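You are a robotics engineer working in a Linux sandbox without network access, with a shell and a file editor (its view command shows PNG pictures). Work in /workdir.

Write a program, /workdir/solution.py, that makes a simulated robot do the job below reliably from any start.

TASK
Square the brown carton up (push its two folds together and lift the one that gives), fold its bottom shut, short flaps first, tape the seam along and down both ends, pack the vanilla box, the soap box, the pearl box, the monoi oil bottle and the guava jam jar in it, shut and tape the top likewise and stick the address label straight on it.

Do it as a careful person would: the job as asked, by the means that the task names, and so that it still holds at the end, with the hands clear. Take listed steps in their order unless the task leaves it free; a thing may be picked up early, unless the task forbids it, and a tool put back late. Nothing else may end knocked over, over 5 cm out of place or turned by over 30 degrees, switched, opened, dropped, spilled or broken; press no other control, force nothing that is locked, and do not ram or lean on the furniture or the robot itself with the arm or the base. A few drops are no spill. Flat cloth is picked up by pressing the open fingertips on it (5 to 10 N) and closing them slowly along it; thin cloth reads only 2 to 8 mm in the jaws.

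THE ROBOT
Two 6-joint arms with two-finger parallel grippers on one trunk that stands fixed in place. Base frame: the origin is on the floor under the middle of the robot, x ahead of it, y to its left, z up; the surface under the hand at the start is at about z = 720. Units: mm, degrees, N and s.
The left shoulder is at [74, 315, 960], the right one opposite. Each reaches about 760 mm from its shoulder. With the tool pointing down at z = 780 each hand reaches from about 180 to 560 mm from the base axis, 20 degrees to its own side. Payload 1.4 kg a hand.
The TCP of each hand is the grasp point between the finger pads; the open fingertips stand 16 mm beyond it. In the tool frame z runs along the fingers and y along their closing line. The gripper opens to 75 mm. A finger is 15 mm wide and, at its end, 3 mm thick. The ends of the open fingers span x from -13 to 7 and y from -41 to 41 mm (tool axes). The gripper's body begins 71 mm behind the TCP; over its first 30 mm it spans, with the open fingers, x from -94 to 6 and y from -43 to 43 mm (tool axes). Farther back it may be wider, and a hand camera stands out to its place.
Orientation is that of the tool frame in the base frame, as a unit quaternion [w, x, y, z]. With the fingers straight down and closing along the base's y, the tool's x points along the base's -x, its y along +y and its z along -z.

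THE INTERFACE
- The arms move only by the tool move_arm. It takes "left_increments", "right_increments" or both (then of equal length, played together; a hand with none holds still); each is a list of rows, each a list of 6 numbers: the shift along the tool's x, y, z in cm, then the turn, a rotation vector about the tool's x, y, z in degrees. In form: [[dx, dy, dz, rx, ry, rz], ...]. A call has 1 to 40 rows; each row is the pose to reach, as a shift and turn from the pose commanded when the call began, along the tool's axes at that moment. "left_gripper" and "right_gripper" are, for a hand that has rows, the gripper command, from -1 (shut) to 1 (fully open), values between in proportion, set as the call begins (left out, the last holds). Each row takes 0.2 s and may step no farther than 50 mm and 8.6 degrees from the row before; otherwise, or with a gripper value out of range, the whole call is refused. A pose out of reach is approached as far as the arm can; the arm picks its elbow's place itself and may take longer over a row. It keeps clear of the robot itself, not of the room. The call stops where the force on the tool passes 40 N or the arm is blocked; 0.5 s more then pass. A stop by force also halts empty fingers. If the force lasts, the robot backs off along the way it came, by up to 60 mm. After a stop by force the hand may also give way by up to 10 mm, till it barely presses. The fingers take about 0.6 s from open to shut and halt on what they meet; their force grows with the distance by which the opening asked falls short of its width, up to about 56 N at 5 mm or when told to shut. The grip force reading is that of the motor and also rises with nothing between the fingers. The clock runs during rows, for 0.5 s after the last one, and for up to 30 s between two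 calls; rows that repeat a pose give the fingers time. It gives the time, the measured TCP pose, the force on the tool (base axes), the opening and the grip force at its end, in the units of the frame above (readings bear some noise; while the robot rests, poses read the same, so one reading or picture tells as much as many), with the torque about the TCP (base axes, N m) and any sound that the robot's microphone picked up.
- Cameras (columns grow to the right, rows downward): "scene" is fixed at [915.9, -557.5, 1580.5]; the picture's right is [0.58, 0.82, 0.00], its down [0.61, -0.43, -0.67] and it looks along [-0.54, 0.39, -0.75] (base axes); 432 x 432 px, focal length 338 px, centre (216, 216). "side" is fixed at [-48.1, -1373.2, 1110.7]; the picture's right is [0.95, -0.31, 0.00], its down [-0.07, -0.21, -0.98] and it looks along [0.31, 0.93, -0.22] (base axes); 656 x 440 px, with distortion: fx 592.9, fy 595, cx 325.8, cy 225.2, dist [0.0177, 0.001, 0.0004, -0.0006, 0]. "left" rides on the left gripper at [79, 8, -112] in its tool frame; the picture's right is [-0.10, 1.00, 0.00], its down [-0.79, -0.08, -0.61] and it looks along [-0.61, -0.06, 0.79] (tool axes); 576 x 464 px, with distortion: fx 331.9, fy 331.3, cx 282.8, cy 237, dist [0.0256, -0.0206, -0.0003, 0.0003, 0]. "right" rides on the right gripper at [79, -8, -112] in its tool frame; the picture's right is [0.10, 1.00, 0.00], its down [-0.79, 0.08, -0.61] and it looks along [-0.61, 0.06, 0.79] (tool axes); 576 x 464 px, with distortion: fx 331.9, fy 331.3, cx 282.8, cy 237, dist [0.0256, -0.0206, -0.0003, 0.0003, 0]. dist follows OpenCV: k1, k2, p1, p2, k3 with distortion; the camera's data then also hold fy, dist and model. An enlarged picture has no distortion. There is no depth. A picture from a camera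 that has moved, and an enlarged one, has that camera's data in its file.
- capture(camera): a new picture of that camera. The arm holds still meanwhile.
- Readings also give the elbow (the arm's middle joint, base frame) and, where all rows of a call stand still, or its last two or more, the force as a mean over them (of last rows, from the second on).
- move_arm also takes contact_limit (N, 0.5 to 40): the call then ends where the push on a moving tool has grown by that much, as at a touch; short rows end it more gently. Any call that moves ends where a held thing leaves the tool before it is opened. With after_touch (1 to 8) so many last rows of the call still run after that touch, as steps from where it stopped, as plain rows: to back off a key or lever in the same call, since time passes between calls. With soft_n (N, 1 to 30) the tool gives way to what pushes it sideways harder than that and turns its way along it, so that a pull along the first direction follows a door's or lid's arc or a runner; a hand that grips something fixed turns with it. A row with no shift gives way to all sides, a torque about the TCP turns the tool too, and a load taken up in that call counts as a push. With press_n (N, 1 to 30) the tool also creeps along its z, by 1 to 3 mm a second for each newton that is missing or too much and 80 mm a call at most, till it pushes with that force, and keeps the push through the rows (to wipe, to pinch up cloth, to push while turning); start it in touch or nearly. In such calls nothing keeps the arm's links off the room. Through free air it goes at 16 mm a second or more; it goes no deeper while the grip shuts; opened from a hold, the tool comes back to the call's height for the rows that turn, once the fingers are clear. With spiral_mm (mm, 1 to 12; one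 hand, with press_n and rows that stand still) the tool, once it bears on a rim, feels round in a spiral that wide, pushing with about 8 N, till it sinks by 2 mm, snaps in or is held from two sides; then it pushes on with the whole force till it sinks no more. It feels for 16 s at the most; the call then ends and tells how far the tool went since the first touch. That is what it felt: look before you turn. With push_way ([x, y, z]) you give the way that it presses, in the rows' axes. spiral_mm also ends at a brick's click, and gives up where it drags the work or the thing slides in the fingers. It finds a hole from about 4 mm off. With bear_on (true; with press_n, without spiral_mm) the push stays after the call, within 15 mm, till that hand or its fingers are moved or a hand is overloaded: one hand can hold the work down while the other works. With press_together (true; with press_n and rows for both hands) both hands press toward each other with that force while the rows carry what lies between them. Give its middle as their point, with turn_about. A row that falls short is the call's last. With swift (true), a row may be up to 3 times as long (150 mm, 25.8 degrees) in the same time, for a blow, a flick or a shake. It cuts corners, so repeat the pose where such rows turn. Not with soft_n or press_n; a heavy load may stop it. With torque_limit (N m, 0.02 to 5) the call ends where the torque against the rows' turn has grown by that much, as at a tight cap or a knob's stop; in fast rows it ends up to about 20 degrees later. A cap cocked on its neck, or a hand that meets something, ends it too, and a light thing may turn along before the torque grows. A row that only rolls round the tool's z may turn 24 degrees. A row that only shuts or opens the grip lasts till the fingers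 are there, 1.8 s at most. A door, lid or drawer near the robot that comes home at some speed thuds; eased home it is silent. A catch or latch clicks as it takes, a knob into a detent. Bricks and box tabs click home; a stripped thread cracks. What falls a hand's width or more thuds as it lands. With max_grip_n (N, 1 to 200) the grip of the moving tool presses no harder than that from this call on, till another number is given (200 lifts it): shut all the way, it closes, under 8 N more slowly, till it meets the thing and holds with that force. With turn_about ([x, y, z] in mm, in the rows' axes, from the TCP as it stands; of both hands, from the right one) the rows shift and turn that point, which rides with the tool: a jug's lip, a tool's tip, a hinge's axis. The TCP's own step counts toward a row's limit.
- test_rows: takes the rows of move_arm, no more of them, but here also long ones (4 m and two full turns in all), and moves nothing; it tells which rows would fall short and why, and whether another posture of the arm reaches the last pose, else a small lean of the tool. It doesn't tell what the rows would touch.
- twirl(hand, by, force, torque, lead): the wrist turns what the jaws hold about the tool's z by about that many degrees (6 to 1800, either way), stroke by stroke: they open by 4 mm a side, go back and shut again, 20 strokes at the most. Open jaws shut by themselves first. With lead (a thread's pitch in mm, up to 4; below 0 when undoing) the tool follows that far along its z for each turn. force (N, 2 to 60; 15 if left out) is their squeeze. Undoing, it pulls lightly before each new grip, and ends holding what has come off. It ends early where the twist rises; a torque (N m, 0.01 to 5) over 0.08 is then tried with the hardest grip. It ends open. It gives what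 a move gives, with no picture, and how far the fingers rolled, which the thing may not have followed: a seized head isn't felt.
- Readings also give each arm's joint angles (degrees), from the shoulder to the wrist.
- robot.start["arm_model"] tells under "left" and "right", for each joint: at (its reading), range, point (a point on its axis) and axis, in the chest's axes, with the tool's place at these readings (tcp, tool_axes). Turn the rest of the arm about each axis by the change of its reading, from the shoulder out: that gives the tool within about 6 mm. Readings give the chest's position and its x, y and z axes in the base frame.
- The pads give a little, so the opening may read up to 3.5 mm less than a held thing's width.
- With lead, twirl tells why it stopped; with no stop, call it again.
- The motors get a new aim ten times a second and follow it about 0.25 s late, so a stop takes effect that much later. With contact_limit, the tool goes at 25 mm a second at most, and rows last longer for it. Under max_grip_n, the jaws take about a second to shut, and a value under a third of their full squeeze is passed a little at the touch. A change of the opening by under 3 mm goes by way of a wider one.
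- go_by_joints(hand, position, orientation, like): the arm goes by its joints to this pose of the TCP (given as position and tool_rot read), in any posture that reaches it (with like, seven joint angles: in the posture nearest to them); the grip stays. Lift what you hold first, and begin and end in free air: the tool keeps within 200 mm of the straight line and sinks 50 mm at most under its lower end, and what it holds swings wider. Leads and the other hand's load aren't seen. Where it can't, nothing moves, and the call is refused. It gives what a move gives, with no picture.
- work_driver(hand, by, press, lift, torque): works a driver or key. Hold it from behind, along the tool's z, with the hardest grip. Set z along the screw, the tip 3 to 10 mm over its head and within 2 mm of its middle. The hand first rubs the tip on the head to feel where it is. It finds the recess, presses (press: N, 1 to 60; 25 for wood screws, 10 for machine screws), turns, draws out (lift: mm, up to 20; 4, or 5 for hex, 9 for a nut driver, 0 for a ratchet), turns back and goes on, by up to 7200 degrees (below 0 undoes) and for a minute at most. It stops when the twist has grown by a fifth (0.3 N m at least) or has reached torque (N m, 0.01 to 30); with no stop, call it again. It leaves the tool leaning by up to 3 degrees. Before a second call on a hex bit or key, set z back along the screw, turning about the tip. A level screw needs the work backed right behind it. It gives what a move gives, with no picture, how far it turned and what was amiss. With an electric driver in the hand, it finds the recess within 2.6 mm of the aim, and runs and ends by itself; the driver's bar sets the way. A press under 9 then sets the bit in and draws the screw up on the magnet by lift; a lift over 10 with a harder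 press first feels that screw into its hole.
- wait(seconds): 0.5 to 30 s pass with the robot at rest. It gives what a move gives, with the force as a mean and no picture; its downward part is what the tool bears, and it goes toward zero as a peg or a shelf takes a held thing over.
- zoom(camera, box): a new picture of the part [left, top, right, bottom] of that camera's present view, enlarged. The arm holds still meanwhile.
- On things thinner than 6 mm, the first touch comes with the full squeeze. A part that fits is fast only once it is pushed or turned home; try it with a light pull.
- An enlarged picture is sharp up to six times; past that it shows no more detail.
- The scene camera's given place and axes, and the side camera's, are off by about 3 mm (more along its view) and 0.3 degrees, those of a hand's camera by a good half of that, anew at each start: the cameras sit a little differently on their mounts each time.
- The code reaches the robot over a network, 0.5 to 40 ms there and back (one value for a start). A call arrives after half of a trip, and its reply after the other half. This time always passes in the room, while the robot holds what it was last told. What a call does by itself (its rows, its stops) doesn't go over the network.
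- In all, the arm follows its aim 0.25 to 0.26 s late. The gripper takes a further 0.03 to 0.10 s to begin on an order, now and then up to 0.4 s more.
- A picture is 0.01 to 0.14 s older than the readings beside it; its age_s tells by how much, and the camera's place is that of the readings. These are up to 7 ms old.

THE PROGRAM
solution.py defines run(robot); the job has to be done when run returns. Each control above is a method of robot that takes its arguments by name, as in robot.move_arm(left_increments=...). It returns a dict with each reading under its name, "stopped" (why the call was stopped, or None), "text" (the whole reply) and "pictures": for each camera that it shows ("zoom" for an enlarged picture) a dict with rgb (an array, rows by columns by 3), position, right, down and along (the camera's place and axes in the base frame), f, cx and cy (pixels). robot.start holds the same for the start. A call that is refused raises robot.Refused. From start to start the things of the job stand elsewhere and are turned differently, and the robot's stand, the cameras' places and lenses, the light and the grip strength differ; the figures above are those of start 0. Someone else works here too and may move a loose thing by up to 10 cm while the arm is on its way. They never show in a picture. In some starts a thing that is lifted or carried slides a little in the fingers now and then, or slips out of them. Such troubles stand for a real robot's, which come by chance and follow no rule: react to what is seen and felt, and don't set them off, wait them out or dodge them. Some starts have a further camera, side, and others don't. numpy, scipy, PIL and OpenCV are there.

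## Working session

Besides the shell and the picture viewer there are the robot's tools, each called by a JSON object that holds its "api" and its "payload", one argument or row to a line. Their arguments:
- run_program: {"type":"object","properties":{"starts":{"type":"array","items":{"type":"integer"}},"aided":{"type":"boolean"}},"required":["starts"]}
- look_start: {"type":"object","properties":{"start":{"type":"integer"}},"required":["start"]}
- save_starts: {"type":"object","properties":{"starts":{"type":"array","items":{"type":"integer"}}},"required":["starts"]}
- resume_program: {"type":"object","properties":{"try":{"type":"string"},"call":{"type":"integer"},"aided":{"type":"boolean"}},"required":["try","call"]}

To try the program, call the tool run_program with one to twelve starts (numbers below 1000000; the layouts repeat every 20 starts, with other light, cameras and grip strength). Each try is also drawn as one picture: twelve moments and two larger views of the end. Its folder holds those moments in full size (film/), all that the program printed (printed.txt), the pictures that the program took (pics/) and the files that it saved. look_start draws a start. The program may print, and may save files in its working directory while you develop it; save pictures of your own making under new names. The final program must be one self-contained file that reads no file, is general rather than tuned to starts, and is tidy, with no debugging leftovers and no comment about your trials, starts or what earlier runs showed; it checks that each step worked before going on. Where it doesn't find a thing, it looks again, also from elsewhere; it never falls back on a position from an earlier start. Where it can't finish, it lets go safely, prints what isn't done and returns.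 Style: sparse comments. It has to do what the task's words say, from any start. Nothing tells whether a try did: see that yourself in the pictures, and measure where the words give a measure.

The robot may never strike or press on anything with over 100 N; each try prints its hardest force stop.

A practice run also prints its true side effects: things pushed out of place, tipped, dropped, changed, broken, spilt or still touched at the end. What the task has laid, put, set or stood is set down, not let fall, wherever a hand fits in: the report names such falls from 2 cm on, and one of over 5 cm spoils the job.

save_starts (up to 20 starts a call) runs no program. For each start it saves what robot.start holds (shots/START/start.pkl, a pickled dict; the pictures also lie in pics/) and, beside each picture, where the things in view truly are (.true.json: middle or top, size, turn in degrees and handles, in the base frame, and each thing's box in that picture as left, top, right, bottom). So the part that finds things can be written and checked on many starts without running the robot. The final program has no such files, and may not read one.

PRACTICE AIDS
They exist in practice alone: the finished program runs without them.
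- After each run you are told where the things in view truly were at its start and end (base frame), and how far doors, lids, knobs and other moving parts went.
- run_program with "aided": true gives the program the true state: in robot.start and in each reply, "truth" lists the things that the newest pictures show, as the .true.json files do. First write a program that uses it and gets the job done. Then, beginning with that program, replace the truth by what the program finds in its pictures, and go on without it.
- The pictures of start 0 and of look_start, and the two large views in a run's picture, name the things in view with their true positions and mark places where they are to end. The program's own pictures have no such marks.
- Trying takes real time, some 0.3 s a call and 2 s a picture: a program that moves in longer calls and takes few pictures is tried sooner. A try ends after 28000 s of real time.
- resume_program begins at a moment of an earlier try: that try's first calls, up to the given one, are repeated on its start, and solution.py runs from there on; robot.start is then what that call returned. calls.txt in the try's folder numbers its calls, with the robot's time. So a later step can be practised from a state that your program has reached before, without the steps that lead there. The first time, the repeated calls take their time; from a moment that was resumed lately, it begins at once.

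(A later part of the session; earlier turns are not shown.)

```bash
cd /workdir; cat src/see.py src/carton.py src/eyes.py
```

```text
# Seeing

def band(x, low, high, soft):
    return np.clip(np.minimum(x - low, high - x) / soft + 0.5, 0, 1)


COLOURS = {  # hue, saturation, value
    "table": ((95, 195), (0.11, 0.7), (0.1, 0.85)),
    "card": ((19, 49), (0.25, 0.8), (0.1, 0.93)),
    "tape": ((12, 36), (0.58, 2), (0.15, 2)),
    "blue": ((203, 238), (0.42, 2), (0.16, 2)),
    "pink": ((290, 372), (0.1, 0.65), (0.3, 2)),
    "yellow": ((38, 68), (0.35, 2), (0.3, 2)),
    "gold": ((26, 66), (0.3, 2), (0.15, 2)),
    "warm": ((340, 430), (0.4, 2), (0.08, 2)),
    "red": ((345, 378), (0.55, 2), (0.14, 2)),
    "white": ((-99, 999), (-1, 0.24), (0.6, 2)),
    "dark": ((-99, 999), (-1, 2), (-1, 0.2)),
}


class View:
    """A picture without distortion, with its camera's place and a mask of what the robot hides."""

    def __init__(self, picture, name):
        self.name = name
        self.rgb = np.ascontiguousarray(picture["rgb"][..., :3])
        self.f = vec(picture["f"], picture.get("fy", picture["f"]))
        self.c = vec(picture["cx"], picture["cy"]) - 0.5
        if picture.get("dist") is not None:
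            K = np.array([[self.f[0], 0, self.c[0]], [0, self.f[1], self.c[1]], [0, 0, 1]])
            self.rgb = cv2.undistort(self.rgb, K, np.array(picture["dist"], float))
        self.p = np.array(picture["position"], float)
        self.R = Rotation.from_matrix(np.column_stack([picture[k] for k in ("right", "down", "along")])).as_matrix()
        self.size = vec(*self.rgb.shape[1::-1])
        self.clear = np.zeros(self.rgb.shape[:2], np.uint8)
        self.clear[4:-4, 4:-4] = 1
        self.maps = {}

    def project(self, points, pose=None):
        p, R = pose or (self.p, self.R)
        d = (points - p) @ R
        return d[..., :2] / np.maximum(d[..., 2:], 1) * self.f + self.c

    def ray(self, uv):
        return unit(np.concatenate([(uv - self.c) / self.f, np.ones_like(uv[..., :1])], -1) @ self.R.T)

    def on_level(self, uv, z):
        ray = self.ray(np.asarray(uv, float))
        return self.p + ray * (z - self.p[2]) / np.minimum(ray[..., 2:], -0.02)

    def scale(self, point):
        """Pixels to the millimetre."""
        return self.f[0] / max((point - self.p) @ self.R[:, 2], 1)

    def outline(self, points):
        return cv2.convexHull(np.int32(np.clip(self.project(points), -3000, 3000)))

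    def hide(self, points, rim=0):
        if ((points - self.p) @ self.R[:, 2]).max() > 5:
            cv2.fillConvexPoly(self.clear, self.outline(points), 0)
            if rim:
                cv2.polylines(self.clear, [self.outline(points)], True, 0, 2 * rim)

    def hide_balls(self, balls):
        depth = (balls[:, :3] - self.p) @ self.R[:, 2]
        for uv, r, d in zip(self.project(balls[:, :3]), balls[:, 3] + 9, depth):
            if d > r and abs(uv).max() < 3000:
                cv2.circle(self.clear, (int(uv[0]), int(uv[1])), int(1.1 * self.f[0] * r / d), 0, -1)

    def colour(self, name):
        return colour(cv2.GaussianBlur(self.rgb, (0, 0), 0.8), name)

    def soft(self, name, blur):
        """A blurred map of a colour, and beside it the mask."""
        if (name, blur) not in self.maps:
            self.maps[name, blur] = np.dstack([cv2.GaussianBlur(self.colour(name), (0, 0), blur), np.float32(self.clear)])
        return self.maps[name, blur]

    def at(self, image, points):
        uv = np.rint(self.project(points)).astype(int)
        return image[np.clip(uv[..., 1], 0, len(image) - 1), np.clip(uv[..., 0], 0, image.shape[1] - 1)]


def colour(rgb, name):
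    if name == "other":
        return 1 - colour(rgb, "table")
    h, s, v = np.moveaxis(cv2.cvtColor(np.float32(rgb) / 255, cv2.COLOR_RGB2HSV), -1, 0)
    hue, saturation, value = COLOURS[name]
    h = np.where(h + 360 < hue[1] + 10, h + 360, h) if 360 < hue[1] < 500 else h
    return band(h, *hue, 8) * band(s, *saturation, 0.08) * band(v, *value, 0.06)


def climb(score, centre, span, step, rounds=4):
    """The best place on a grid, then on finer grids about it. score takes rows of parameters."""
    centre, step = np.array(centre, float), np.array(step, float)
    counts = np.ceil(np.divide(span, step))
    for _ in range(rounds):
        grid = centre + np.array(list(itertools.product(*(np.arange(-n, n + 1) for n in counts)))) * step
        values = np.concatenate([score(grid[k:k + 2000]) for k in range(0, len(grid), 2000)])
        centre = grid[values > values.max() - 0.002].mean(0) if counts.max() <= 2 else grid[values.argmax()]
        counts, step = np.minimum(counts, 2), step / 2
    return centre, values.max()


def stood(points, places):
    """Points of a thing, for rows of x, y and turn."""
    return np.einsum("nij,mj->nmi", rz(places[:, 2]), points) + (places * [1, 1, 0])[:, None]


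def cast(blocks, origin, rays):
    """Distance along each ray to the first block, and the normal there."""
    centre, R, half = (np.array(part) for part in zip(*blocks))
    o = np.einsum("bi,bij->bj", origin - centre, R)
    d = np.einsum("ni,bij->nbj", rays, R) + 1e-9
    near, far = (-np.sign(d) * half - o) / d, (np.sign(d) * half - o) / d
    t = np.where((near.max(-1) < far.min(-1)) & (near.max(-1) > 0), near.max(-1), 1e5)
    rows, first = np.arange(len(rays)), t.argmin(1)
    face = near[rows, first].argmax(-1)
    return t[rows, first], R[first, :, face] * -np.sign(d[rows, first, face])[:, None]


class Edges:
    """Points on the edges of some blocks that a view shows, and where the picture has them."""

    def __init__(self, view, blocks, only=None, spacing=11):
        self.view = view
        index, local, along, outward = [], [], [], []
        for n, (centre, R, half) in enumerate(blocks):
            eye = (view.p - centre) @ R
            for k, si, sj in itertools.product(range(3), (-1, 1), (-1, 1)) if only is None or n in only else ():
                i, j = (k + 1) % 3, (k + 2) % 3
                if half[k] > 10 and (si * eye[i] > half[i]) != (sj * eye[j] > half[j]):
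                    points = np.zeros((int(2 * half[k] / spacing), 3))
                    points[:, i], points[:, j], points[:, k] = si * half[i], sj * half[j], np.linspace(6 - half[k], half[k] - 6, len(points))
                    local.append(points)
                    index += [n] * len(points)
                    along += [R[:, k]] * len(points)
                    outward += [si * R[:, i] + sj * R[:, j]] * len(points)
        self.index, self.local, along = np.array(index), np.vstack(local), np.array(along)
        points = self.points(blocks)
        distance = np.linalg.norm(points - view.p, axis=1)
        out = unit(np.cross(along, points - view.p))
        out *= np.sign((out * outward).sum(1))[:, None]
        rays = [unit(points + k * out - view.p) for k in (-5, 0.4, 5)]
        (t0, n0), (t1, _), (t2, n2) = (cast(blocks, view.p, r) for r in rays)
        outer = (t2 > 1e4) & (t1 > 1e4)
        crease = (t0 < 1e4) & (t2 < 1e4) & (((n0 * n2).sum(1) < 0.8) | (abs(((rays[2] * t2[:, None] - rays[0] * t0[:, None]) * n0).sum(1)) > 7))
        uv = view.project(points)
        tangent = view.project(points + along) - uv
        normal = unit(np.column_stack([-tangent[:, 1], tangent[:, 0]]))
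        normal *= np.sign(((view.project(points + out) - uv) * normal).sum(1))[:, None]
        keep = (t1 > distance - 4) & (outer | crease) & (view.at(view.clear, points) > 0) & ((points - view.p) @ view.R[:, 2] > 40)
        self.index, self.local, self.uv, self.normal, self.outer = (a[keep] for a in (self.index, self.local, uv, normal, outer))
        self.step = np.linalg.norm(tangent[keep], axis=1)

    def points(self, blocks):
        centre, R = stack([block[:2] for block in blocks])
        return centre[self.index] + np.einsum("nij,nj->ni", R[self.index], self.local)

    def match(self, reach):
        """Looks along each normal for the step from cardboard to something else, or between two faces."""
        self.weight = self.found = self.offset = np.zeros(len(self.uv))
        if not len(self.uv):
            return self
        s = np.arange(-int(reach) - 5, int(reach) + 6, dtype=float)
        line = self.uv[:, None] + s[:, None] * self.normal[:, None]
        beside = (self.normal[:, ::-1] * [1, -1] * self.step[:, None])[:, None]
        rgb = np.mean([cv2.remap(self.view.rgb, np.float32(line + k * beside), None, cv2.INTER_LINEAR) for k in (-4, -2, 0, 2, 4)], 0)
        clear = cv2.remap(self.view.clear, np.float32(line), None, cv2.INTER_NEAREST)
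        slope = np.linalg.norm(gaussian_filter1d(rgb, 0.9, axis=1, order=1), axis=2)[:, 4:-4]
        contrast = slope / (gaussian_filter1d(rgb.max(2), 2, axis=1)[:, 4:-4] + 25)
        card = colour(rgb, "card")
        inside, outside = (card[:, :-8] + card[:, 2:-6]) / 2, (card[:, 8:] + card[:, 6:-2]) / 2
        kind = np.where(self.outer[:, None], inside * (1 - 0.85 * outside), 0.5 * np.maximum(inside, outside) * (reach < 8))
        peak = (slope >= np.roll(slope, 1, 1)) & (slope > np.roll(slope, -1, 1))
        strength = (contrast ** 2 / (contrast ** 2 + 0.04 ** 2) * kind * peak * clear[:, :-8] * clear[:, 8:])[:, 1:-1]
        rows, k = np.arange(len(strength)), (strength * np.exp(-(s[5:-5] / reach) ** 2)).argmax(1)
        a, b, c = (slope[rows, k + i] for i in range(3))
        self.offset = s[k + 5] + np.clip(0.5 * (a - c) / (a - 2 * b + c - 1e-9), -0.5, 0.5)
        self.weight = strength[rows, k]
        self.found = (self.uv * self.normal).sum(1) + self.offset
        return self

    def miss(self, blocks, pose=None):
        return (self.view.project(self.points(blocks), pose) * self.normal).sum(1) - self.found

    def hits(self, within):
        return (self.weight > 0.15) & (abs(self.offset) < within)


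def solve(miss, weight, x, origin, spread, soft, rounds=3):
    """Robust least squares with a prior; gives the parameters and their information matrix."""
    x = np.array(x, float)
    for _ in range(rounds):
        r = miss(x)
        J = np.column_stack([(miss(x + 0.02 * e) - r) / 0.02 for e in np.eye(len(x))])
        w = weight / (soft ** 2 + r ** 2)
        H = J.T @ (w[:, None] * J)
        x -= np.linalg.solve(H + np.diag(spread ** -2.0), J.T @ (w * r) + (x - origin) / spread ** 2)
    return x, H


def nudged(pose, by):
    return pose[0] + by[:3], from_rotvec(by[3:]) @ pose[1]


def difference(a, b):
    return np.r_[a[0] - b[0], rotvec(a[1] @ b[1].T)]


# The carton

LENGTH, WIDTH, HEIGHT, FLAP, CARD = 240.0, 170.0, 111.0, 85.5, 3.5
HALF_A, HALF_B, LID = 121.7, 87.0, 57.5
LYING = np.array([[0, 0, 1], [1, 0, 0], [0, 1, 0]], float)


class Carton:
    """Its place (x, y, turn), the way it stands, the angle of its walls and those of its flaps.

    Lying, the place is that of the wall on the table. Standing, the turn is that of the seam. The walls are
    numbered right, far, left, near; flaps[0] are at the upper (or far) end, flaps[1] at the other.
    """

    def __init__(self, place, stance="lying", walls=2.0):
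        self.place, self.stance, self.walls = np.array(place, float), stance, walls
        self.flaps = np.zeros((2, 4))

    @property
    def yaw(self):
        return self.place[2]

    @property
    def centre(self):
        return vec(*self.place[:2], TABLE + {"lying": WIDTH / 2 + CARD, "legs": HEIGHT / 2 + FLAP, "upright": LID}[self.stance])

    @property
    def shutting(self):
        """Whether both long flaps are far enough down to hide the short ones."""
        return self.flaps[0, ::2].min() > 42

    def at(self, a=0.0, b=0.0, c=0.0):
        return self.centre + rz(self.yaw) @ vec(a, b, c)

    def floor(self, a, b, height):
        return self.at(a, b, TABLE + height - self.centre[2])

    def top(self, a, b, height):
        return self.at(a, b, LID + height)

    def outward(self, k):
        return rz(self.yaw + 90 * (k - 1)) @ X

    def on_flap(self, k, angle, reach, along=0.0):
        """A point in an upper flap folded by this angle, so far from its crease, and its outer normal."""
        out, t = self.outward(k), np.radians(angle)
        half, high = (HALF_A, HEIGHT / 2 - CARD) if k % 2 else (HALF_B, HEIGHT / 2)
        point = self.centre + half * out + high * Z + reach * (np.cos(t) * Z - np.sin(t) * out) + along * np.cross(Z, out)
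        return point, np.cos(t) * out + np.sin(t) * Z

    def facing(self, yaw):
        """The same standing carton, with its seam reckoned the way nearer to yaw."""
        half_turns = round((yaw - self.yaw) / 180)
        return self.moved(self.place + 180 * half_turns * Z, flaps=np.roll(self.flaps, 2 * half_turns, 1))

    def moved(self, place=None, **changes):
        twin = Carton(self.place if place is None else place, self.stance, self.walls)
        twin.flaps = self.flaps.copy()
        twin.__dict__.update(changes)
        return twin

    def blocks(self):
        """The four walls, then the flaps of each end."""
        slant = rz(180 - self.walls) @ X * WIDTH
        corner = vec(-LENGTH / 2, -WIDTH / 2, 0) if self.stance == "lying" else -(LENGTH * X + slant) / 2
        ring = corner + np.array([0 * X, LENGTH * X, LENGTH * X + slant, slant])
        walls, flaps = [], ([], [])
        for k in range(4):
            edge = ring[(k + 1) % 4] - ring[k]
            R = rz(heading(edge))
            middle, half, high = ring[k] + edge / 2 - R[:, 1] * CARD / 2, np.linalg.norm(edge) / 2, HEIGHT / 2 - CARD * (k % 2)
            walls.append((middle, R, vec(half, CARD / 2, high)))
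            for end, up in enumerate((1, -1)):
                Rf = R @ rx(-up * self.flaps[end, k])
                flaps[end].append((middle + up * (high * Z + Rf[:, 2] * FLAP / 2), Rf, vec(half - CARD, CARD / 2, FLAP / 2)))
        R = rz(self.yaw) @ (LYING if self.stance == "lying" else np.eye(3))
        return [(self.centre + R @ c, R @ Rb, half) for c, Rb, half in walls + flaps[0] + flaps[1]]

    def bulk(self, body=False):
        """One block round all of it, or round all but its upper flaps."""
        blocks = self.blocks()
        points = np.vstack([corners(block) for block in (blocks[:4] + blocks[8:] if body else blocks)]) @ rz(self.yaw)
        return rz(self.yaw) @ (points.min(0) + points.max(0)) / 2, rz(self.yaw), np.ptp(points, axis=0) / 2


def rough_carton(views, carton, span):
    """The place at which the carton's panels best cover what has its colour, and its outline lies on the rim of that."""
    home = carton.moved((0, 0, 0))
    grid = np.array(list(itertools.product((-1, -0.35, 0.35, 1), (0,), (-1, 1))))
    points = np.vstack([c + (grid * (half - 5)) @ R.T for c, R, half in home.blocks()])
    hull = corners(home.bulk(carton.stance != "lying"))
    maps = [cv2.GaussianBlur((1.4 * v.colour("card") - 0.4 - 0.6 * v.colour("table")) * v.clear, (0, 0), 1.5) for v in views]
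    reach = max(2, round(9 * views[0].scale(carton.centre)))

    def score(places):
        moved = stood(points, places)
        away = ((places - carton.place) / np.multiply(span, 2)) ** 2
        rim = contrast(views[0], "card", stood(hull, places), reach)[0]
        return np.mean([v.at(m, moved).mean(1) for v, m in zip(views, maps)], 0) + 1.5 * rim - 0.1 * away.sum(1)

    return carton.moved(climb(score, carton.place, span, (12, 12, 6), 3)[0])


def support(views, carton, only=None, within=3.0):
    """How many edge points of these panels the pictures bear out, less those that they don't."""
    blocks, total = carton.blocks(), 0
    for view in views:
        pixels = np.clip(within * view.scale(carton.centre), 1.5, 7)
        edges = Edges(view, blocks, only, 16).match(pixels + 0.9)
        total += ((edges.weight * np.exp(-(edges.offset / pixels) ** 2) - np.where(edges.outer, 0.4, 0.15)) * np.where(edges.outer, 1, 1.6)).sum()
    return total


def scan_angles(views, carton):
    """Tries all angles of the walls of a lying carton, or of each upper flap of a standing one."""
    if carton.stance == "lying":
        return max((carton.moved(walls=angle) for angle in np.arange(2.0, 120, 4)), key=lambda c: support(views, c, within=6))
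    for k in (0, 2) if carton.shutting else (0, 2, 1, 3):
        tries = [carton.moved() for _ in range(22 + 5 * (k % 2))]
        for n, twin in enumerate(tries):
            twin.flaps[0, k] = 5 * n - 15
        carton = max([carton] + tries, key=lambda c: support(views, c, range(4, 8), 5) + (c is carton))
    return carton


def fit_carton(views, carton, loose, reaches=(16, 9, 5, 3)):
    """Fits its place and its angles to the edges; loose is how far the walls, the upper and the lower flaps may be off.

    Also gives the share of its outline that was found, and how uncertain its place is.
    """
    x = origin = np.r_[carton.place, carton.walls, carton.flaps[0], np.full(4, 90 * (carton.stance == "upright"))]
    spread = np.r_[20, 20, 8, loose[0], np.repeat(loose[1:], 4)]
    spread[5:8:2] = 1 if carton.shutting else spread[5]
    only = range(8) if carton.stance == "upright" else None

    def shape(x):
        return carton.moved(x[:3], walls=x[3], flaps=x[4:].reshape(2, 4))

    for reach in reaches:
        blocks = shape(x).blocks()
        edges = [Edges(v, blocks, only).match(max(2.5, reach * v.scale(carton.centre))) for v in views]
        unit_mm = [1 / max(v.scale(carton.centre), 0.6) for v in views]

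        def miss(x):
            blocks = shape(x).blocks()
            return np.concatenate([e.miss(blocks) * mm for e, mm in zip(edges, unit_mm)])

        x, H = solve(miss, np.concatenate([e.weight for e in edges]), x, origin, spread, max(reach / 3, 1.2), 2)
    blocks = shape(x).blocks()
    edges = [Edges(v, blocks, only).match(5) for v in views]
    hits = np.concatenate([e.hits(max(2, 3.5 * e.view.scale(carton.centre)))[e.outer] for e in edges])
    doubt = np.sqrt(np.diag(np.linalg.inv(H + np.diag(spread ** -2.0)))[:3]) * [1, 1, 2]
    return shape(x), hits.sum() / max(len(hits), 1), doubt.max()


# Cameras and calibration

HAND_SHAPES = (np.array([(7, 0, 16), (-13, 0, 16), (7, 3, 16), (-13, 3, 16), (7, 10, -20), (7, 0, -62), (7, 28, -62), (-60, 0, -35),
                         (-60, 14, -35), (-100, 0, -55), (-100, 28, -62)], float), corners((vec(-44, 0, -80), np.eye(3), vec(54, 46, 20))))
CAL_SPREAD = vec(0.5, 0.5, 0.5, 2.2, 0.9, 1.4, 12, 12, 12, 0.5, 0.7, 1.7, 1.7, 1.7, 0.2, 0.2, 0.2)


def camera_pose(side, q, lag, mount, cal):
    p, R = true_pose(side, q, lag, cal)
    return p + R @ (mount[0] + cal[11:14]), R @ from_rotvec(cal[14:]) @ mount[1]


class Looker(Mover):
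    def __init__(self, robot):
        super().__init__(robot)
        self.scene = View(robot.start["pictures"]["scene"], "scene")
        self.scene_error = np.zeros(6)
        self.mount = {}
        for side in SIGN:
            view, (p, R) = View(robot.start["pictures"][side], side), pose_of(robot.start, side)
            self.mount[side] = R.T @ (view.p - p), R.T @ view.R

    def masked(self, view):
        for side, arm in self.arm.items():
            if side == view.name:
                p, R = arm.pose
                for shape in (HAND_SHAPES[0] + arm.width / 2 * Y, (HAND_SHAPES[0] + arm.width / 2 * Y) * [1, -1, 1], HAND_SHAPES[1]):
                    view.hide(p + shape @ R.T, 9)
                view.hide_balls(placed(arm.held, p, R))
            else:
                view.hide_balls(arm.balls())
        return view

    def zoom(self, point, radius):
        """An enlarged picture of the scene camera, about that point."""
        whole = self.scene
        half = np.clip(radius * whole.scale(point), whole.size[1] / 12, whole.size[1] / 2) * whole.size / whole.size[1]
        middle = np.clip(whole.project(point), half, whole.size - half)
        box = [int(round(v)) for v in (*(middle - half), *(middle + half))]
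        view = View(self.robot.zoom(camera="scene", box=box)["pictures"]["zoom"], "scene")
        view.p, view.R = nudged((view.p, view.R), self.scene_error)
        return self.masked(view)

    def shoot(self, side):
        arm = self.arm[side]
        view = View(self.robot.capture(camera=side)["pictures"][side], side)
        view.state = arm.q, arm.lag, self.mount[side]
        view.p, view.R = camera_pose(side, *view.state, arm.cal)
        return self.masked(view)

    def facing(self, side, point, R, distance):
        """The pose with these axes from which the hand's camera has the point just above the fingers."""
        offset, axes = self.mount[side]
        return point - R @ (offset + distance * unit(axes @ vec(0, -0.3, 1))), R

    def lookout(self, side, point, distance, turn=0, pitch=5):
        way = heading(point - base(side)) + turn

        def pose(extra, lean, far):
            return self.facing(side, point, down(way + extra, pitch + lean), distance + far)

        def score(*option):
            return self.room({side: [pose(*option)]}, 75, (), True)

        return pose(*self.choose(score, (0, -20, 20, -40, 40, -65, 65), (0, -12, 12, 25, -25), (0, -40, 50, 100, 160), enough=45,
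                                 cost=lambda extra, lean, far: 0.1 * abs(extra) + 0.2 * abs(lean) + 0.05 * abs(far))[0])

    def look(self, side, point, distance=300, turn=0, pitch=5):
        self.arrive({side: self.lookout(side, point, distance, turn, pitch)}, 75)
        return self.shoot(side)


def locate_camera(view, carton):
    """Puts the camera where the carton's edges say; gives the information on its pose, or None."""
    blocks, pose, x = carton.blocks(), (view.p, view.R), np.zeros(6)
    hand = view.name in SIGN
    for reach in (60, 40, 24, 14, 8, 4, 3, 3) if hand else (12, 6, 4, 3, 3):
        edges = Edges(view, blocks, spacing=8).match(reach)
        if len(edges.uv) < 40:
            return None
        x, H = solve(lambda x: edges.miss(blocks, nudged(pose, x)), edges.weight, x, np.zeros(6),
                     vec(9, 9, 9, 3, 3, 3) / (1 if hand else 3), max(reach / 3, 1.0))
        view.p, view.R = nudged(pose, x)
    return H if edges.hits(1.5)[edges.outer].mean() > 0.5 else None


def calibrate(sightings, carton):
    """Fits both arms, the scene camera and the carton's place to where each picture of it was truly taken from."""
    noise = np.diag(vec(0.9, 0.9, 0.9, 0.17, 0.17, 0.17) ** 2)
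    whiten = [np.linalg.cholesky(np.linalg.inv(np.linalg.inv(H + 1e-6 * np.eye(6)) + noise * (view.name in SIGN))).T
              for view, _, H in sightings]
    spread = np.r_[CAL_SPREAD, CAL_SPREAD, 3.5, 3.5, 3.5, 0.3, 0.3, 0.3, 30, 30, 5]
    rest = {side: joints(side, vec(350, 270 * s, 800), down())[0] for side, s in SIGN.items()}

    def miss(x):
        cal, turn, out = {"left": x[:17], "right": x[17:34]}, rz(x[42]), []
        for (view, given, _), W in zip(sightings, whiten):
            model = camera_pose(view.name, *view.state, cal[view.name]) if view.name in SIGN else nudged(given, x[34:40])
            seen = carton.centre + vec(*x[40:42], 0) + turn @ (view.p - carton.centre), turn @ view.R
            out.append(W @ difference(model, seen))
        return np.concatenate(out + [(true_pose(side, q, 0, cal[side])[0] - forward(side, q)[0]) / 2 for side, q in rest.items()])

    x = np.zeros(43)
    for soft in (30, 8, 3):
        x, _ = solve(miss, np.full(len(miss(x)), soft ** 2), x, np.zeros(43), spread, soft, 2)
    return {"left": x[:17], "right": x[17:34]}, x[34:40], carton.moved(carton.place + x[40:])
```

```bash
cd /workdir; cat src/things.py src/work.py
```

```text
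# The loose things

def slab(size, centre):
    return corners((vec(*centre), np.eye(3), vec(*size) / 2))


def drum(radius, low, high, x=0.0, y=0.0):
    ring = rz(np.arange(0, 360, 22.5)) @ X * radius * 1.012 + vec(x, y, 0)
    return np.vstack([ring + z * Z for z in {low, high}])


class Kind:
    """What a thing looks like, as convex parts of one colour each, and the blocks that it fills; z = 0 is its foot."""

    def __init__(self, parts, solids, period, weight=0.8, middle=(0, 0, 20)):
        self.parts, self.solids, self.period, self.weight, self.middle = parts, solids, period, weight, vec(*middle)
        self.size = vec(*solids[0][0])
        self.filling = np.vstack([block_balls(block, 24) for block in self.blocks(0 * X, 0)])

    def blocks(self, place, level=TABLE):
        return [(vec(*place[:2], level) + rz(place[2]) @ centre, rz(place[2]), vec(*size) / 2) for size, centre in self.solids]

    def balls(self, hold):
        return placed(self.filling, *hold)


def standing(place, level=TABLE):
    return vec(*place[:2], level), rz(place[2])


def packet(shade, size):
    solid = size, (0, 0, size[2] / 2)
    return Kind([(shade, slab((*size[:2], 0), (0, 0, size[2]))), ("other", slab(*solid))], [solid], 90 if size[0] == size[1] else 180)


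HANDLE = (133, 22, 32), (-86.5, -17, 29)
TAPE = np.vstack([drum(54, 5, 53, 37.5, 8.5), drum(12, 5, 53, 141.5, -50.5)])
KINDS = {
    "vanilla box": packet("white", (130, 36, 26)),
    "soap box": packet("pink", (72, 46, 28)),
    "pearl box": packet("dark", (52, 52, 35)),
    "monoi oil bottle": Kind([("yellow", drum(13.5, 61, 78)), ("yellow", drum(13.5, 78, 78)), ("other", np.vstack([drum(18, 3, 48), drum(13.5, 78, 78)]))],
                             [((36, 36, 78), (0, 0, 39))], 0),
    "guava jam jar": Kind([("gold", drum(19, 48, 66)), ("warm", np.vstack([drum(23, 4, 38), drum(19, 66, 66)])), ("red", drum(23, 4, 40))],
                          [((46, 46, 66), (0, 0, 33))], 0),
    "label": Kind([("white", slab((98, 76, 0), (-8, 0, 75))), ("blue", slab((16, 76, 0), (49, 0, 75)))],
                  [((140, 116, 74), (26, 0, 37)), ((114, 76, 2), (0, 0, 75))], 360),
    "tape gun": Kind([("blue", drum(37, 53, 53, 37.5, 8.5)), ("blue", slab(*HANDLE)), ("tape", drum(54, 5, 53, 37.5, 8.5))],
                     [HANDLE, ((86, 86, 58), (37.5, 8.5, 29)), ((70, 60, 54), (120, -33, 27))], 360, 4.2, (20, 0, 29)),
}
GOODS = list(KINDS)[:5]
COMPASS = (rz(np.arange(7, 360, 15)) @ X)[:, :2]


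def contrast(view, shade, points, reach):
    """How well the outline of a convex part has its colour within and not without: the sum and what of it is seen."""
    uv = view.project(points)
    ring = np.take_along_axis(uv, (uv @ COMPASS.T).argmax(1)[..., None], 1)
    edge = np.roll(ring, -1, 1) - ring
    length = np.linalg.norm(edge, axis=2)
    out = unit(edge[..., ::-1] * [1, -1])[:, :, None] * reach
    line = ring[:, :, None] + edge[:, :, None] * np.linspace(0.1, 0.9, 5)[:, None]
    image = view.soft(shade, 0.5 * reach)
    inner, outer = (cv2.remap(image, np.float32(line + k * out).reshape(len(uv), -1, 2), None, cv2.INTER_LINEAR) for k in (-1, 1))
    seen = inner[..., 1] * outer[..., 1] * np.repeat(length / (5 * length.sum(1, keepdims=True) + 1e-9), 5, 1)
    return ((inner[..., 0] - outer[..., 0]) * seen).sum(1), seen.sum(1)


def likeness(views, parts, stand, reach):
    """For each trial pose, how well all parts show in all views; stand puts a part's points there."""
    total, seen = 0, 0.5
    for shade, points in parts:
        points = stand(points)
        for view in views:
            scale = view.scale(points.reshape(-1, 3).mean(0))
            value, share = contrast(view, shade, points, np.clip(round(2 * reach * scale) / 2, 1.5, 14))
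            total, seen = total + value, seen + share
    return total / np.maximum(seen, 0.8 * len(parts))


def find(views, name, around, span, level=TABLE):
    """The best place (x, y, turn) for a thing within span of around, and how well it fits there."""
    kind = KINDS[name]
    around, span = vec(*around), np.minimum(span, (1e3, 1e3, kind.period / 2))
    shade, points = kind.parts[0]
    middle = points[points[:, 2] > points[:, 2].max() - 1].mean(0) + level * Z
    probes = middle + 0.6 * (points[points[:, 2] > points[:, 2].max() - 1] + level * Z - middle)
    steps = [np.arange(-np.floor(s / d), np.floor(s / d) + 1) * d for s, d in zip(span, (7, 7, 8 if kind.size[0] > 60 else 15))]
    grid = around + np.stack(np.meshgrid(*steps), -1).reshape(-1, 3)
    spots = stood(probes[::max(len(probes) // 4, 1)], grid)
    filled = np.max([v.at(v.soft(shade, 2).prod(-1), spots).mean(1) for v in views], 0)
    grid = grid[np.argsort(-filled)[:min((filled > 0.3).sum(), 4000)]]
    views = [v for v in views if len(grid) and v.at(v.clear, stood(middle[None], grid)).any()]
    if not views:
        return around, 0.0

    def score(reach):
        return lambda places: likeness(views, kind.parts, lambda points: stood(points + level * Z, places), reach)

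    place = grid[score(5)(grid).argmax()]
    turn = 3 * (kind.period > 0)
    place = climb(score(3), place, (4, 4, 2 * turn), (2, 2, 3), 1)[0]
    place = climb(score(1.5), place, (2, 2, turn), (1, 1, 1.5), 3)[0]
    return place, score(2.5)(place[None])[0]


def find_gun(view, pose, hold):
    """How the gun lies between the fingers, in which it may have slid and swung, and how well its tape fits there."""
    def holds(rows):
        return ry(rows[:, 2]) @ hold[0] + rows[:, :1] * X + rows[:, 1:2] * Z, ry(rows[:, 2]) @ hold[1]

    def score(reach):
        def value(rows):
            p, R = holds(rows)
            p, R = pose[0] + p @ pose[1].T, pose[1] @ R
            return (likeness([view], [("tape", TAPE)], lambda points: np.einsum("nij,mj->nmi", R, points) + p[:, None], reach)
                    - ((rows / (70, 70, 70)) ** 2).sum(1))
        return value

    row = climb(score(4), (0, 0, 0), (16, 16, 12), (4, 4, 1.5), 1)[0]
    row, quality = climb(score(2), row, (4, 4, 2), (2, 2, 1), 3)
    return tuple(part[0] for part in holds(row[None])), quality


def table_edge(view):
    """The x of the table's near edge."""
    line = np.arange(-450, 450, 12.0)[:, None] * Y + TABLE * Z
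    table = view.colour("table")

    def score(places):
        within, without = (stood(line + k * X, places) for k in (6, -6))
        return ((view.at(table, within) - view.at(table, without)) * view.at(view.clear, without)).mean(1)

    return climb(score, (290, 0, 0), (190, 0, 0), (4, 1, 1), 2)[0][0]


def poster_foot(views, guess):
    """The place of the line on which the poster stands."""
    line = np.arange(-150, 151, 10.0)[:, None] * Y + TABLE * Z
    whites = [v.colour("white") * v.clear for v in views]
    greens = [v.colour("table") * v.clear for v in views]

    def score(places):
        sheet, before = stood(line + vec(3, 0, 6), places), stood(line - 7 * X, places)
        return sum((v.at(white, sheet) * v.at(green, before)).mean(1) for v, white, green in zip(views, whites, greens))

    place, value = climb(score, guess, (70, 0, 14), (5, 1, 2), 2)
    return place if value > 0.4 else guess - 25 * X


def poster_blocks(foot):
    """The leaning poster, and the shelf and what else stands behind it."""
    R, p = rz(foot[2]) @ ry(24), vec(*foot[:2], TABLE)
    return [(p + R @ vec(40, 0, 170), R, vec(40, 255, 170)), (p + vec(330, 0, 300), np.eye(3), vec(180, 900, 300))]


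# Keeping track of the carton and the things

FOUND = 0.33
STATIONS = ((340, 0, 0), (330, -55, 28), (330, 45, 20), (430, -25, -10), (300, 40, -10), (380, -30, 38), (260, -80, 10))
SKIN = np.array(list(itertools.product(np.linspace(-1, 1, 9), (0,), np.linspace(-1, 1, 4))))


def offset(a, b, period=360):
    """How far two places are apart, a degree counting as 2 mm."""
    return max(np.linalg.norm((a - b)[:2]), 2 * abs(wrap(a[2] - b[2], period)) if period else 0)


def hover(pose):
    """A pose above a grasp from which the hand's camera sees the thing."""
    return shifted(backed(pose, 55), 50 * Z)


class Bench(Looker):
    def __init__(self, robot):
        super().__init__(robot)
        self.carton = self.edge = self.gun_rest = None
        self.places, self.gun_fell = {}, False

    def note_carton(self, carton):
        self.carton = carton
        self.blocks["carton"] = [carton.bulk()]

    def note(self, name, place):
        self.places[name] = place
        self.blocks[name] = KINDS[name].blocks(place)

    def free(self, carton):
        """How far the carton is from the other things and, with a little overhang, from the table's edge."""
        points = np.vstack([centre + (SKIN * half) @ R.T for centre, R, half in carton.blocks()])
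        foot = points[points[:, 2] < TABLE + 12, 0].min() - self.edge
        return min(self.distance(np.column_stack([points, np.full(len(points), 3)]), ("carton",)), foot + 40)

    def match_carton(self, views, guesses, loose):
        """The carton in these views, or None; the first guess is the likeliest."""
        def fit(start, *reaches):
            return fit_carton(views, start, (0.2, 0.2, 0.2) if start.walls < 5 else loose, reaches)

        def best():
            return max(fits, key=lambda found: support(views, found[0]))

        fits = [fit(guesses[0], 16, 9, 5, 3)]
        if fits[0][1] < 0.75:
            fits += [fit(rough_carton(views, guess, (130, 130, 36)), 12, 7, 5, 3) for guess in guesses]
        if best()[0].walls > 5 and (max(loose) > 10 or (best()[1] < 0.75 and max(loose) > 1)):
            fits.append(fit(scan_angles(views, best()[0]), 7, 5, 3))
        carton, share, doubt = best()
        return carton if share > (0.6 if offset(carton.place, guesses[0].place) < 12 else 0.72) and doubt < 1.5 else None

    def see_carton(self, *hands, loose=(1.5, 6, 4), others=()):
        """Finds the carton anew, if need be from elsewhere; tells how far it was from where it was thought to be."""
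        guess = self.carton
        middle = guess.bulk()[0]
        views = [self.zoom(middle, 290)] + [self.shoot(side) for side in hands if not self.arm[side].laden]
        carton, went = self.match_carton(views, [guess, *others], loose), 0
        for turn in (0, 35, -35):
            if carton is None:
                views = [self.look(side, middle, 430, turn, 10) for side, arm in self.arm.items() if not len(arm.held)]
                self.home()
                carton, went = self.match_carton([self.zoom(middle, 350)] + views, [guess, *others], loose), 100
        if carton is None:
            raise Trouble("the carton is not to be found")
        self.note_carton(carton)
        return max(offset(carton.place, guess.place), went)

    def approach(self, plan, width=0, **options):
        """Takes the hands to the poses that the plan gives first, till the carton is still where the plan had it."""
        for _ in range(4):
            goals, choice = plan()
            self.arrive(goals, width)
            if self.see_carton(*goals, **options) < 18:
                return choice
        raise Trouble("the carton does not stay in its place")

    def search(self, side, names, around, span, views):
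        """Notes where these things are, and looks from elsewhere for those that the views don't show."""
        stations = [(dx, turn) for turn in (0, 40, -40) for dx in (-0.45, 0.45)]
        names = list(names)
        while True:
            for name in list(names):
                place, quality = find(views, name, around, (*span, 180))
                twins = [n for n in self.places if n != name and n in self.blocks and offset(self.places[n], place, 0) < 28]
                if quality > FOUND and not twins:
                    self.note(name, place)
                    names.remove(name)
            if not names:
                return
            if not stations:
                raise Trouble("not to be found: " + ", ".join(names))
            dx, turn = stations.pop(0)
            views = views[-1:] + [self.look(side, vec(around[0] + dx * span[0], around[1], TABLE + 30), 380, turn, 0)]

    def see_thing(self, side, name):
        """Looks for a thing from where the hand is, then from elsewhere; True if it was about where it was thought to be."""
        guess, period, aim, view = self.places[name], KINDS[name].period, self.arm[side].aim, self.shoot(side)
        place, quality = find([view], name, guess, (21, 21, 16))
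        if quality < FOUND + 0.1:
            self.search(side, [name], guess, (150, 150), [view, self.zoom(vec(*guess[:2], TABLE + 30), 220)])
            place = self.places[name]
        self.note(name, vec(*place[:2], guess[2] + (period and wrap(place[2] - guess[2], period))))
        return offset(place, guess, period) < 30 and apart(aim, self.arm[side].aim)[0] < 1

    def pick(self, side, name, grasp, opening, width, force):
        """Tries to take hold of a thing, by the grasp for its place, and to lift it a little."""
        arm, kind = self.arm[side], KINDS[name]
        self.arrive({side: hover(grasp(self.places[name]))}, opening)
        if not self.see_thing(side, name):
            return False
        place = self.places[name]
        pose = grasp(place)
        self.go(side, [shifted(backed(pose, 15), 35 * Z), shifted(pose, 25 * Z)], speed=100)
        self.settle(side)
        self.go(side, pose, speed=50)
        self.settle(side)
        arm.hold = relative(arm.pose, standing(place + wrap(heading(arm.pose[1][:, 1]) - place[2], 90) * Z))
        if abs(self.grip(side, 0, force) - width + 1.5) > 5:
            self.grip(side, opening)
            self.go(side, [shifted(pose, 45 * Z), hover(pose)])
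            return False
        arm.thing, arm.load, arm.held = name, (kind.weight * Z, arm.hold[0] + arm.hold[1] @ kind.middle), kind.balls(arm.hold)
        del self.blocks[name]
        self.go(side, shifted(pose, 40 * Z), speed=60)
        self.go(side, shifted(pose, 100 * Z), speed=100)
        return True

    def find_dropped(self, side, name):
        arm = self.arm[side]
        p, R = arm.pose
        under = (p + R @ arm.hold[0]) * [1, 1, 0]
        self.relax(side)
        self.let_go(side, 60)
        self.go(side, shifted(arm.aim, 50 * Z))
        self.blocks[name] = [(under + TABLE * Z, np.eye(3), vec(1, 1, 0) * KINDS[name].size[0] / 2 + 70 * Z)]
        views = [self.look(side, under + (TABLE + 30) * Z, 380), self.zoom(under + (TABLE + 30) * Z, 260)]
        self.search(side, [name], under, (170, 170), views)

    def let_go(self, side, opening):
        self.grip(side, opening)
        self.arm[side].load, self.arm[side].held = None, NOTHING

    def lower(self, side, pose, opening):
        """Sets down what the hand holds, from just above this pose, and lets go."""
        self.settle(side)
        self.arm[side].load = None
        self.go(side, shifted(pose, -1.5 * Z), speed=35, hold=1)
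        self.let_go(side, opening)

    def put(self, side, name, place, opening):
        pose = carrying(self.arm[side].hold, *standing(place))
        self.arrive({side: shifted(pose, 100 * Z)})
        self.go(side, shifted(pose, 20 * Z), speed=100)
        self.lower(side, pose, opening)
        self.note(name, place)
        self.go(side, [shifted(pose, 45 * Z), hover(pose)], speed=100)

    def calibrate_arms(self):
        """Looks at the flat carton from several sides with each hand, which shows how far the readings are off."""
        for _ in range(3):
            middle = self.carton.floor(0, -85, 10)
            self.scene_error = np.zeros(6)
            views = [self.zoom(middle, 290)]
            for side, s in SIGN.items():
                views += [self.look(side, middle + 70 * s * Y * (turn < 0), far, s * turn, pitch) for far, turn, pitch in STATIONS]
                self.home(side)
            moved = self.see_carton()
            sightings = [(view, (view.p, view.R), locate_camera(view, self.carton)) for view in views]
            sightings = [sighting for sighting in sightings if sighting[2] is not None]
            if moved < 18 and all(sum(view.name == side for view, _, _ in sightings) >= 4 for side in SIGN):
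                cal, self.scene_error, carton = calibrate(sightings, self.carton)
                self.note_carton(carton)
                for side, arm in self.arm.items():
                    q = arm.motor(*arm.aim)
                    arm.cal = cal[side]
                    arm.aim = true_pose(side, q, 0, arm.cal)
                return [view for view, _, _ in sightings]
        raise Trouble("the hands' cameras do not show the carton clearly")

    def survey(self):
        self.blocks["unknown"] = [(vec(500, 0, TABLE + 40), np.eye(3), vec(400, 700, 42))]
        self.home()
        whole = self.zoom(vec(450, 0, TABLE), 3000)
        self.edge = table_edge(whole)
        self.note_carton(rough_carton([whole], Carton((self.edge + 170, 70, 0)), (110, 220, 36)))
        foot = vec(self.edge + 390, self.carton.floor(0, -60, 0)[1], 0)
        self.blocks["poster"] = poster_blocks(foot - 25 * X)
        self.see_carton()
        self.blocks["poster"] = poster_blocks(poster_foot(self.calibrate_arms(), foot))
        for side, names, across in (("left", ["label", "guava jam jar", "monoi oil bottle", "soap box", "pearl box"], 370),
                                    ("right", ["tape gun", "vanilla box"], -400)):
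            around = vec(self.edge + 210, foot[1] + across, 0)
            views = [self.look(side, around + vec(dx, 0, TABLE + 30), 400, 0, -5) for dx in (-100, 70)]
            self.home(side)
            self.search(side, names, around, (220, 260), [self.zoom(around + (TABLE + 30) * Z, 300)] + views)
        del self.blocks["unknown"]
        self.gun_rest = self.places["tape gun"]
```

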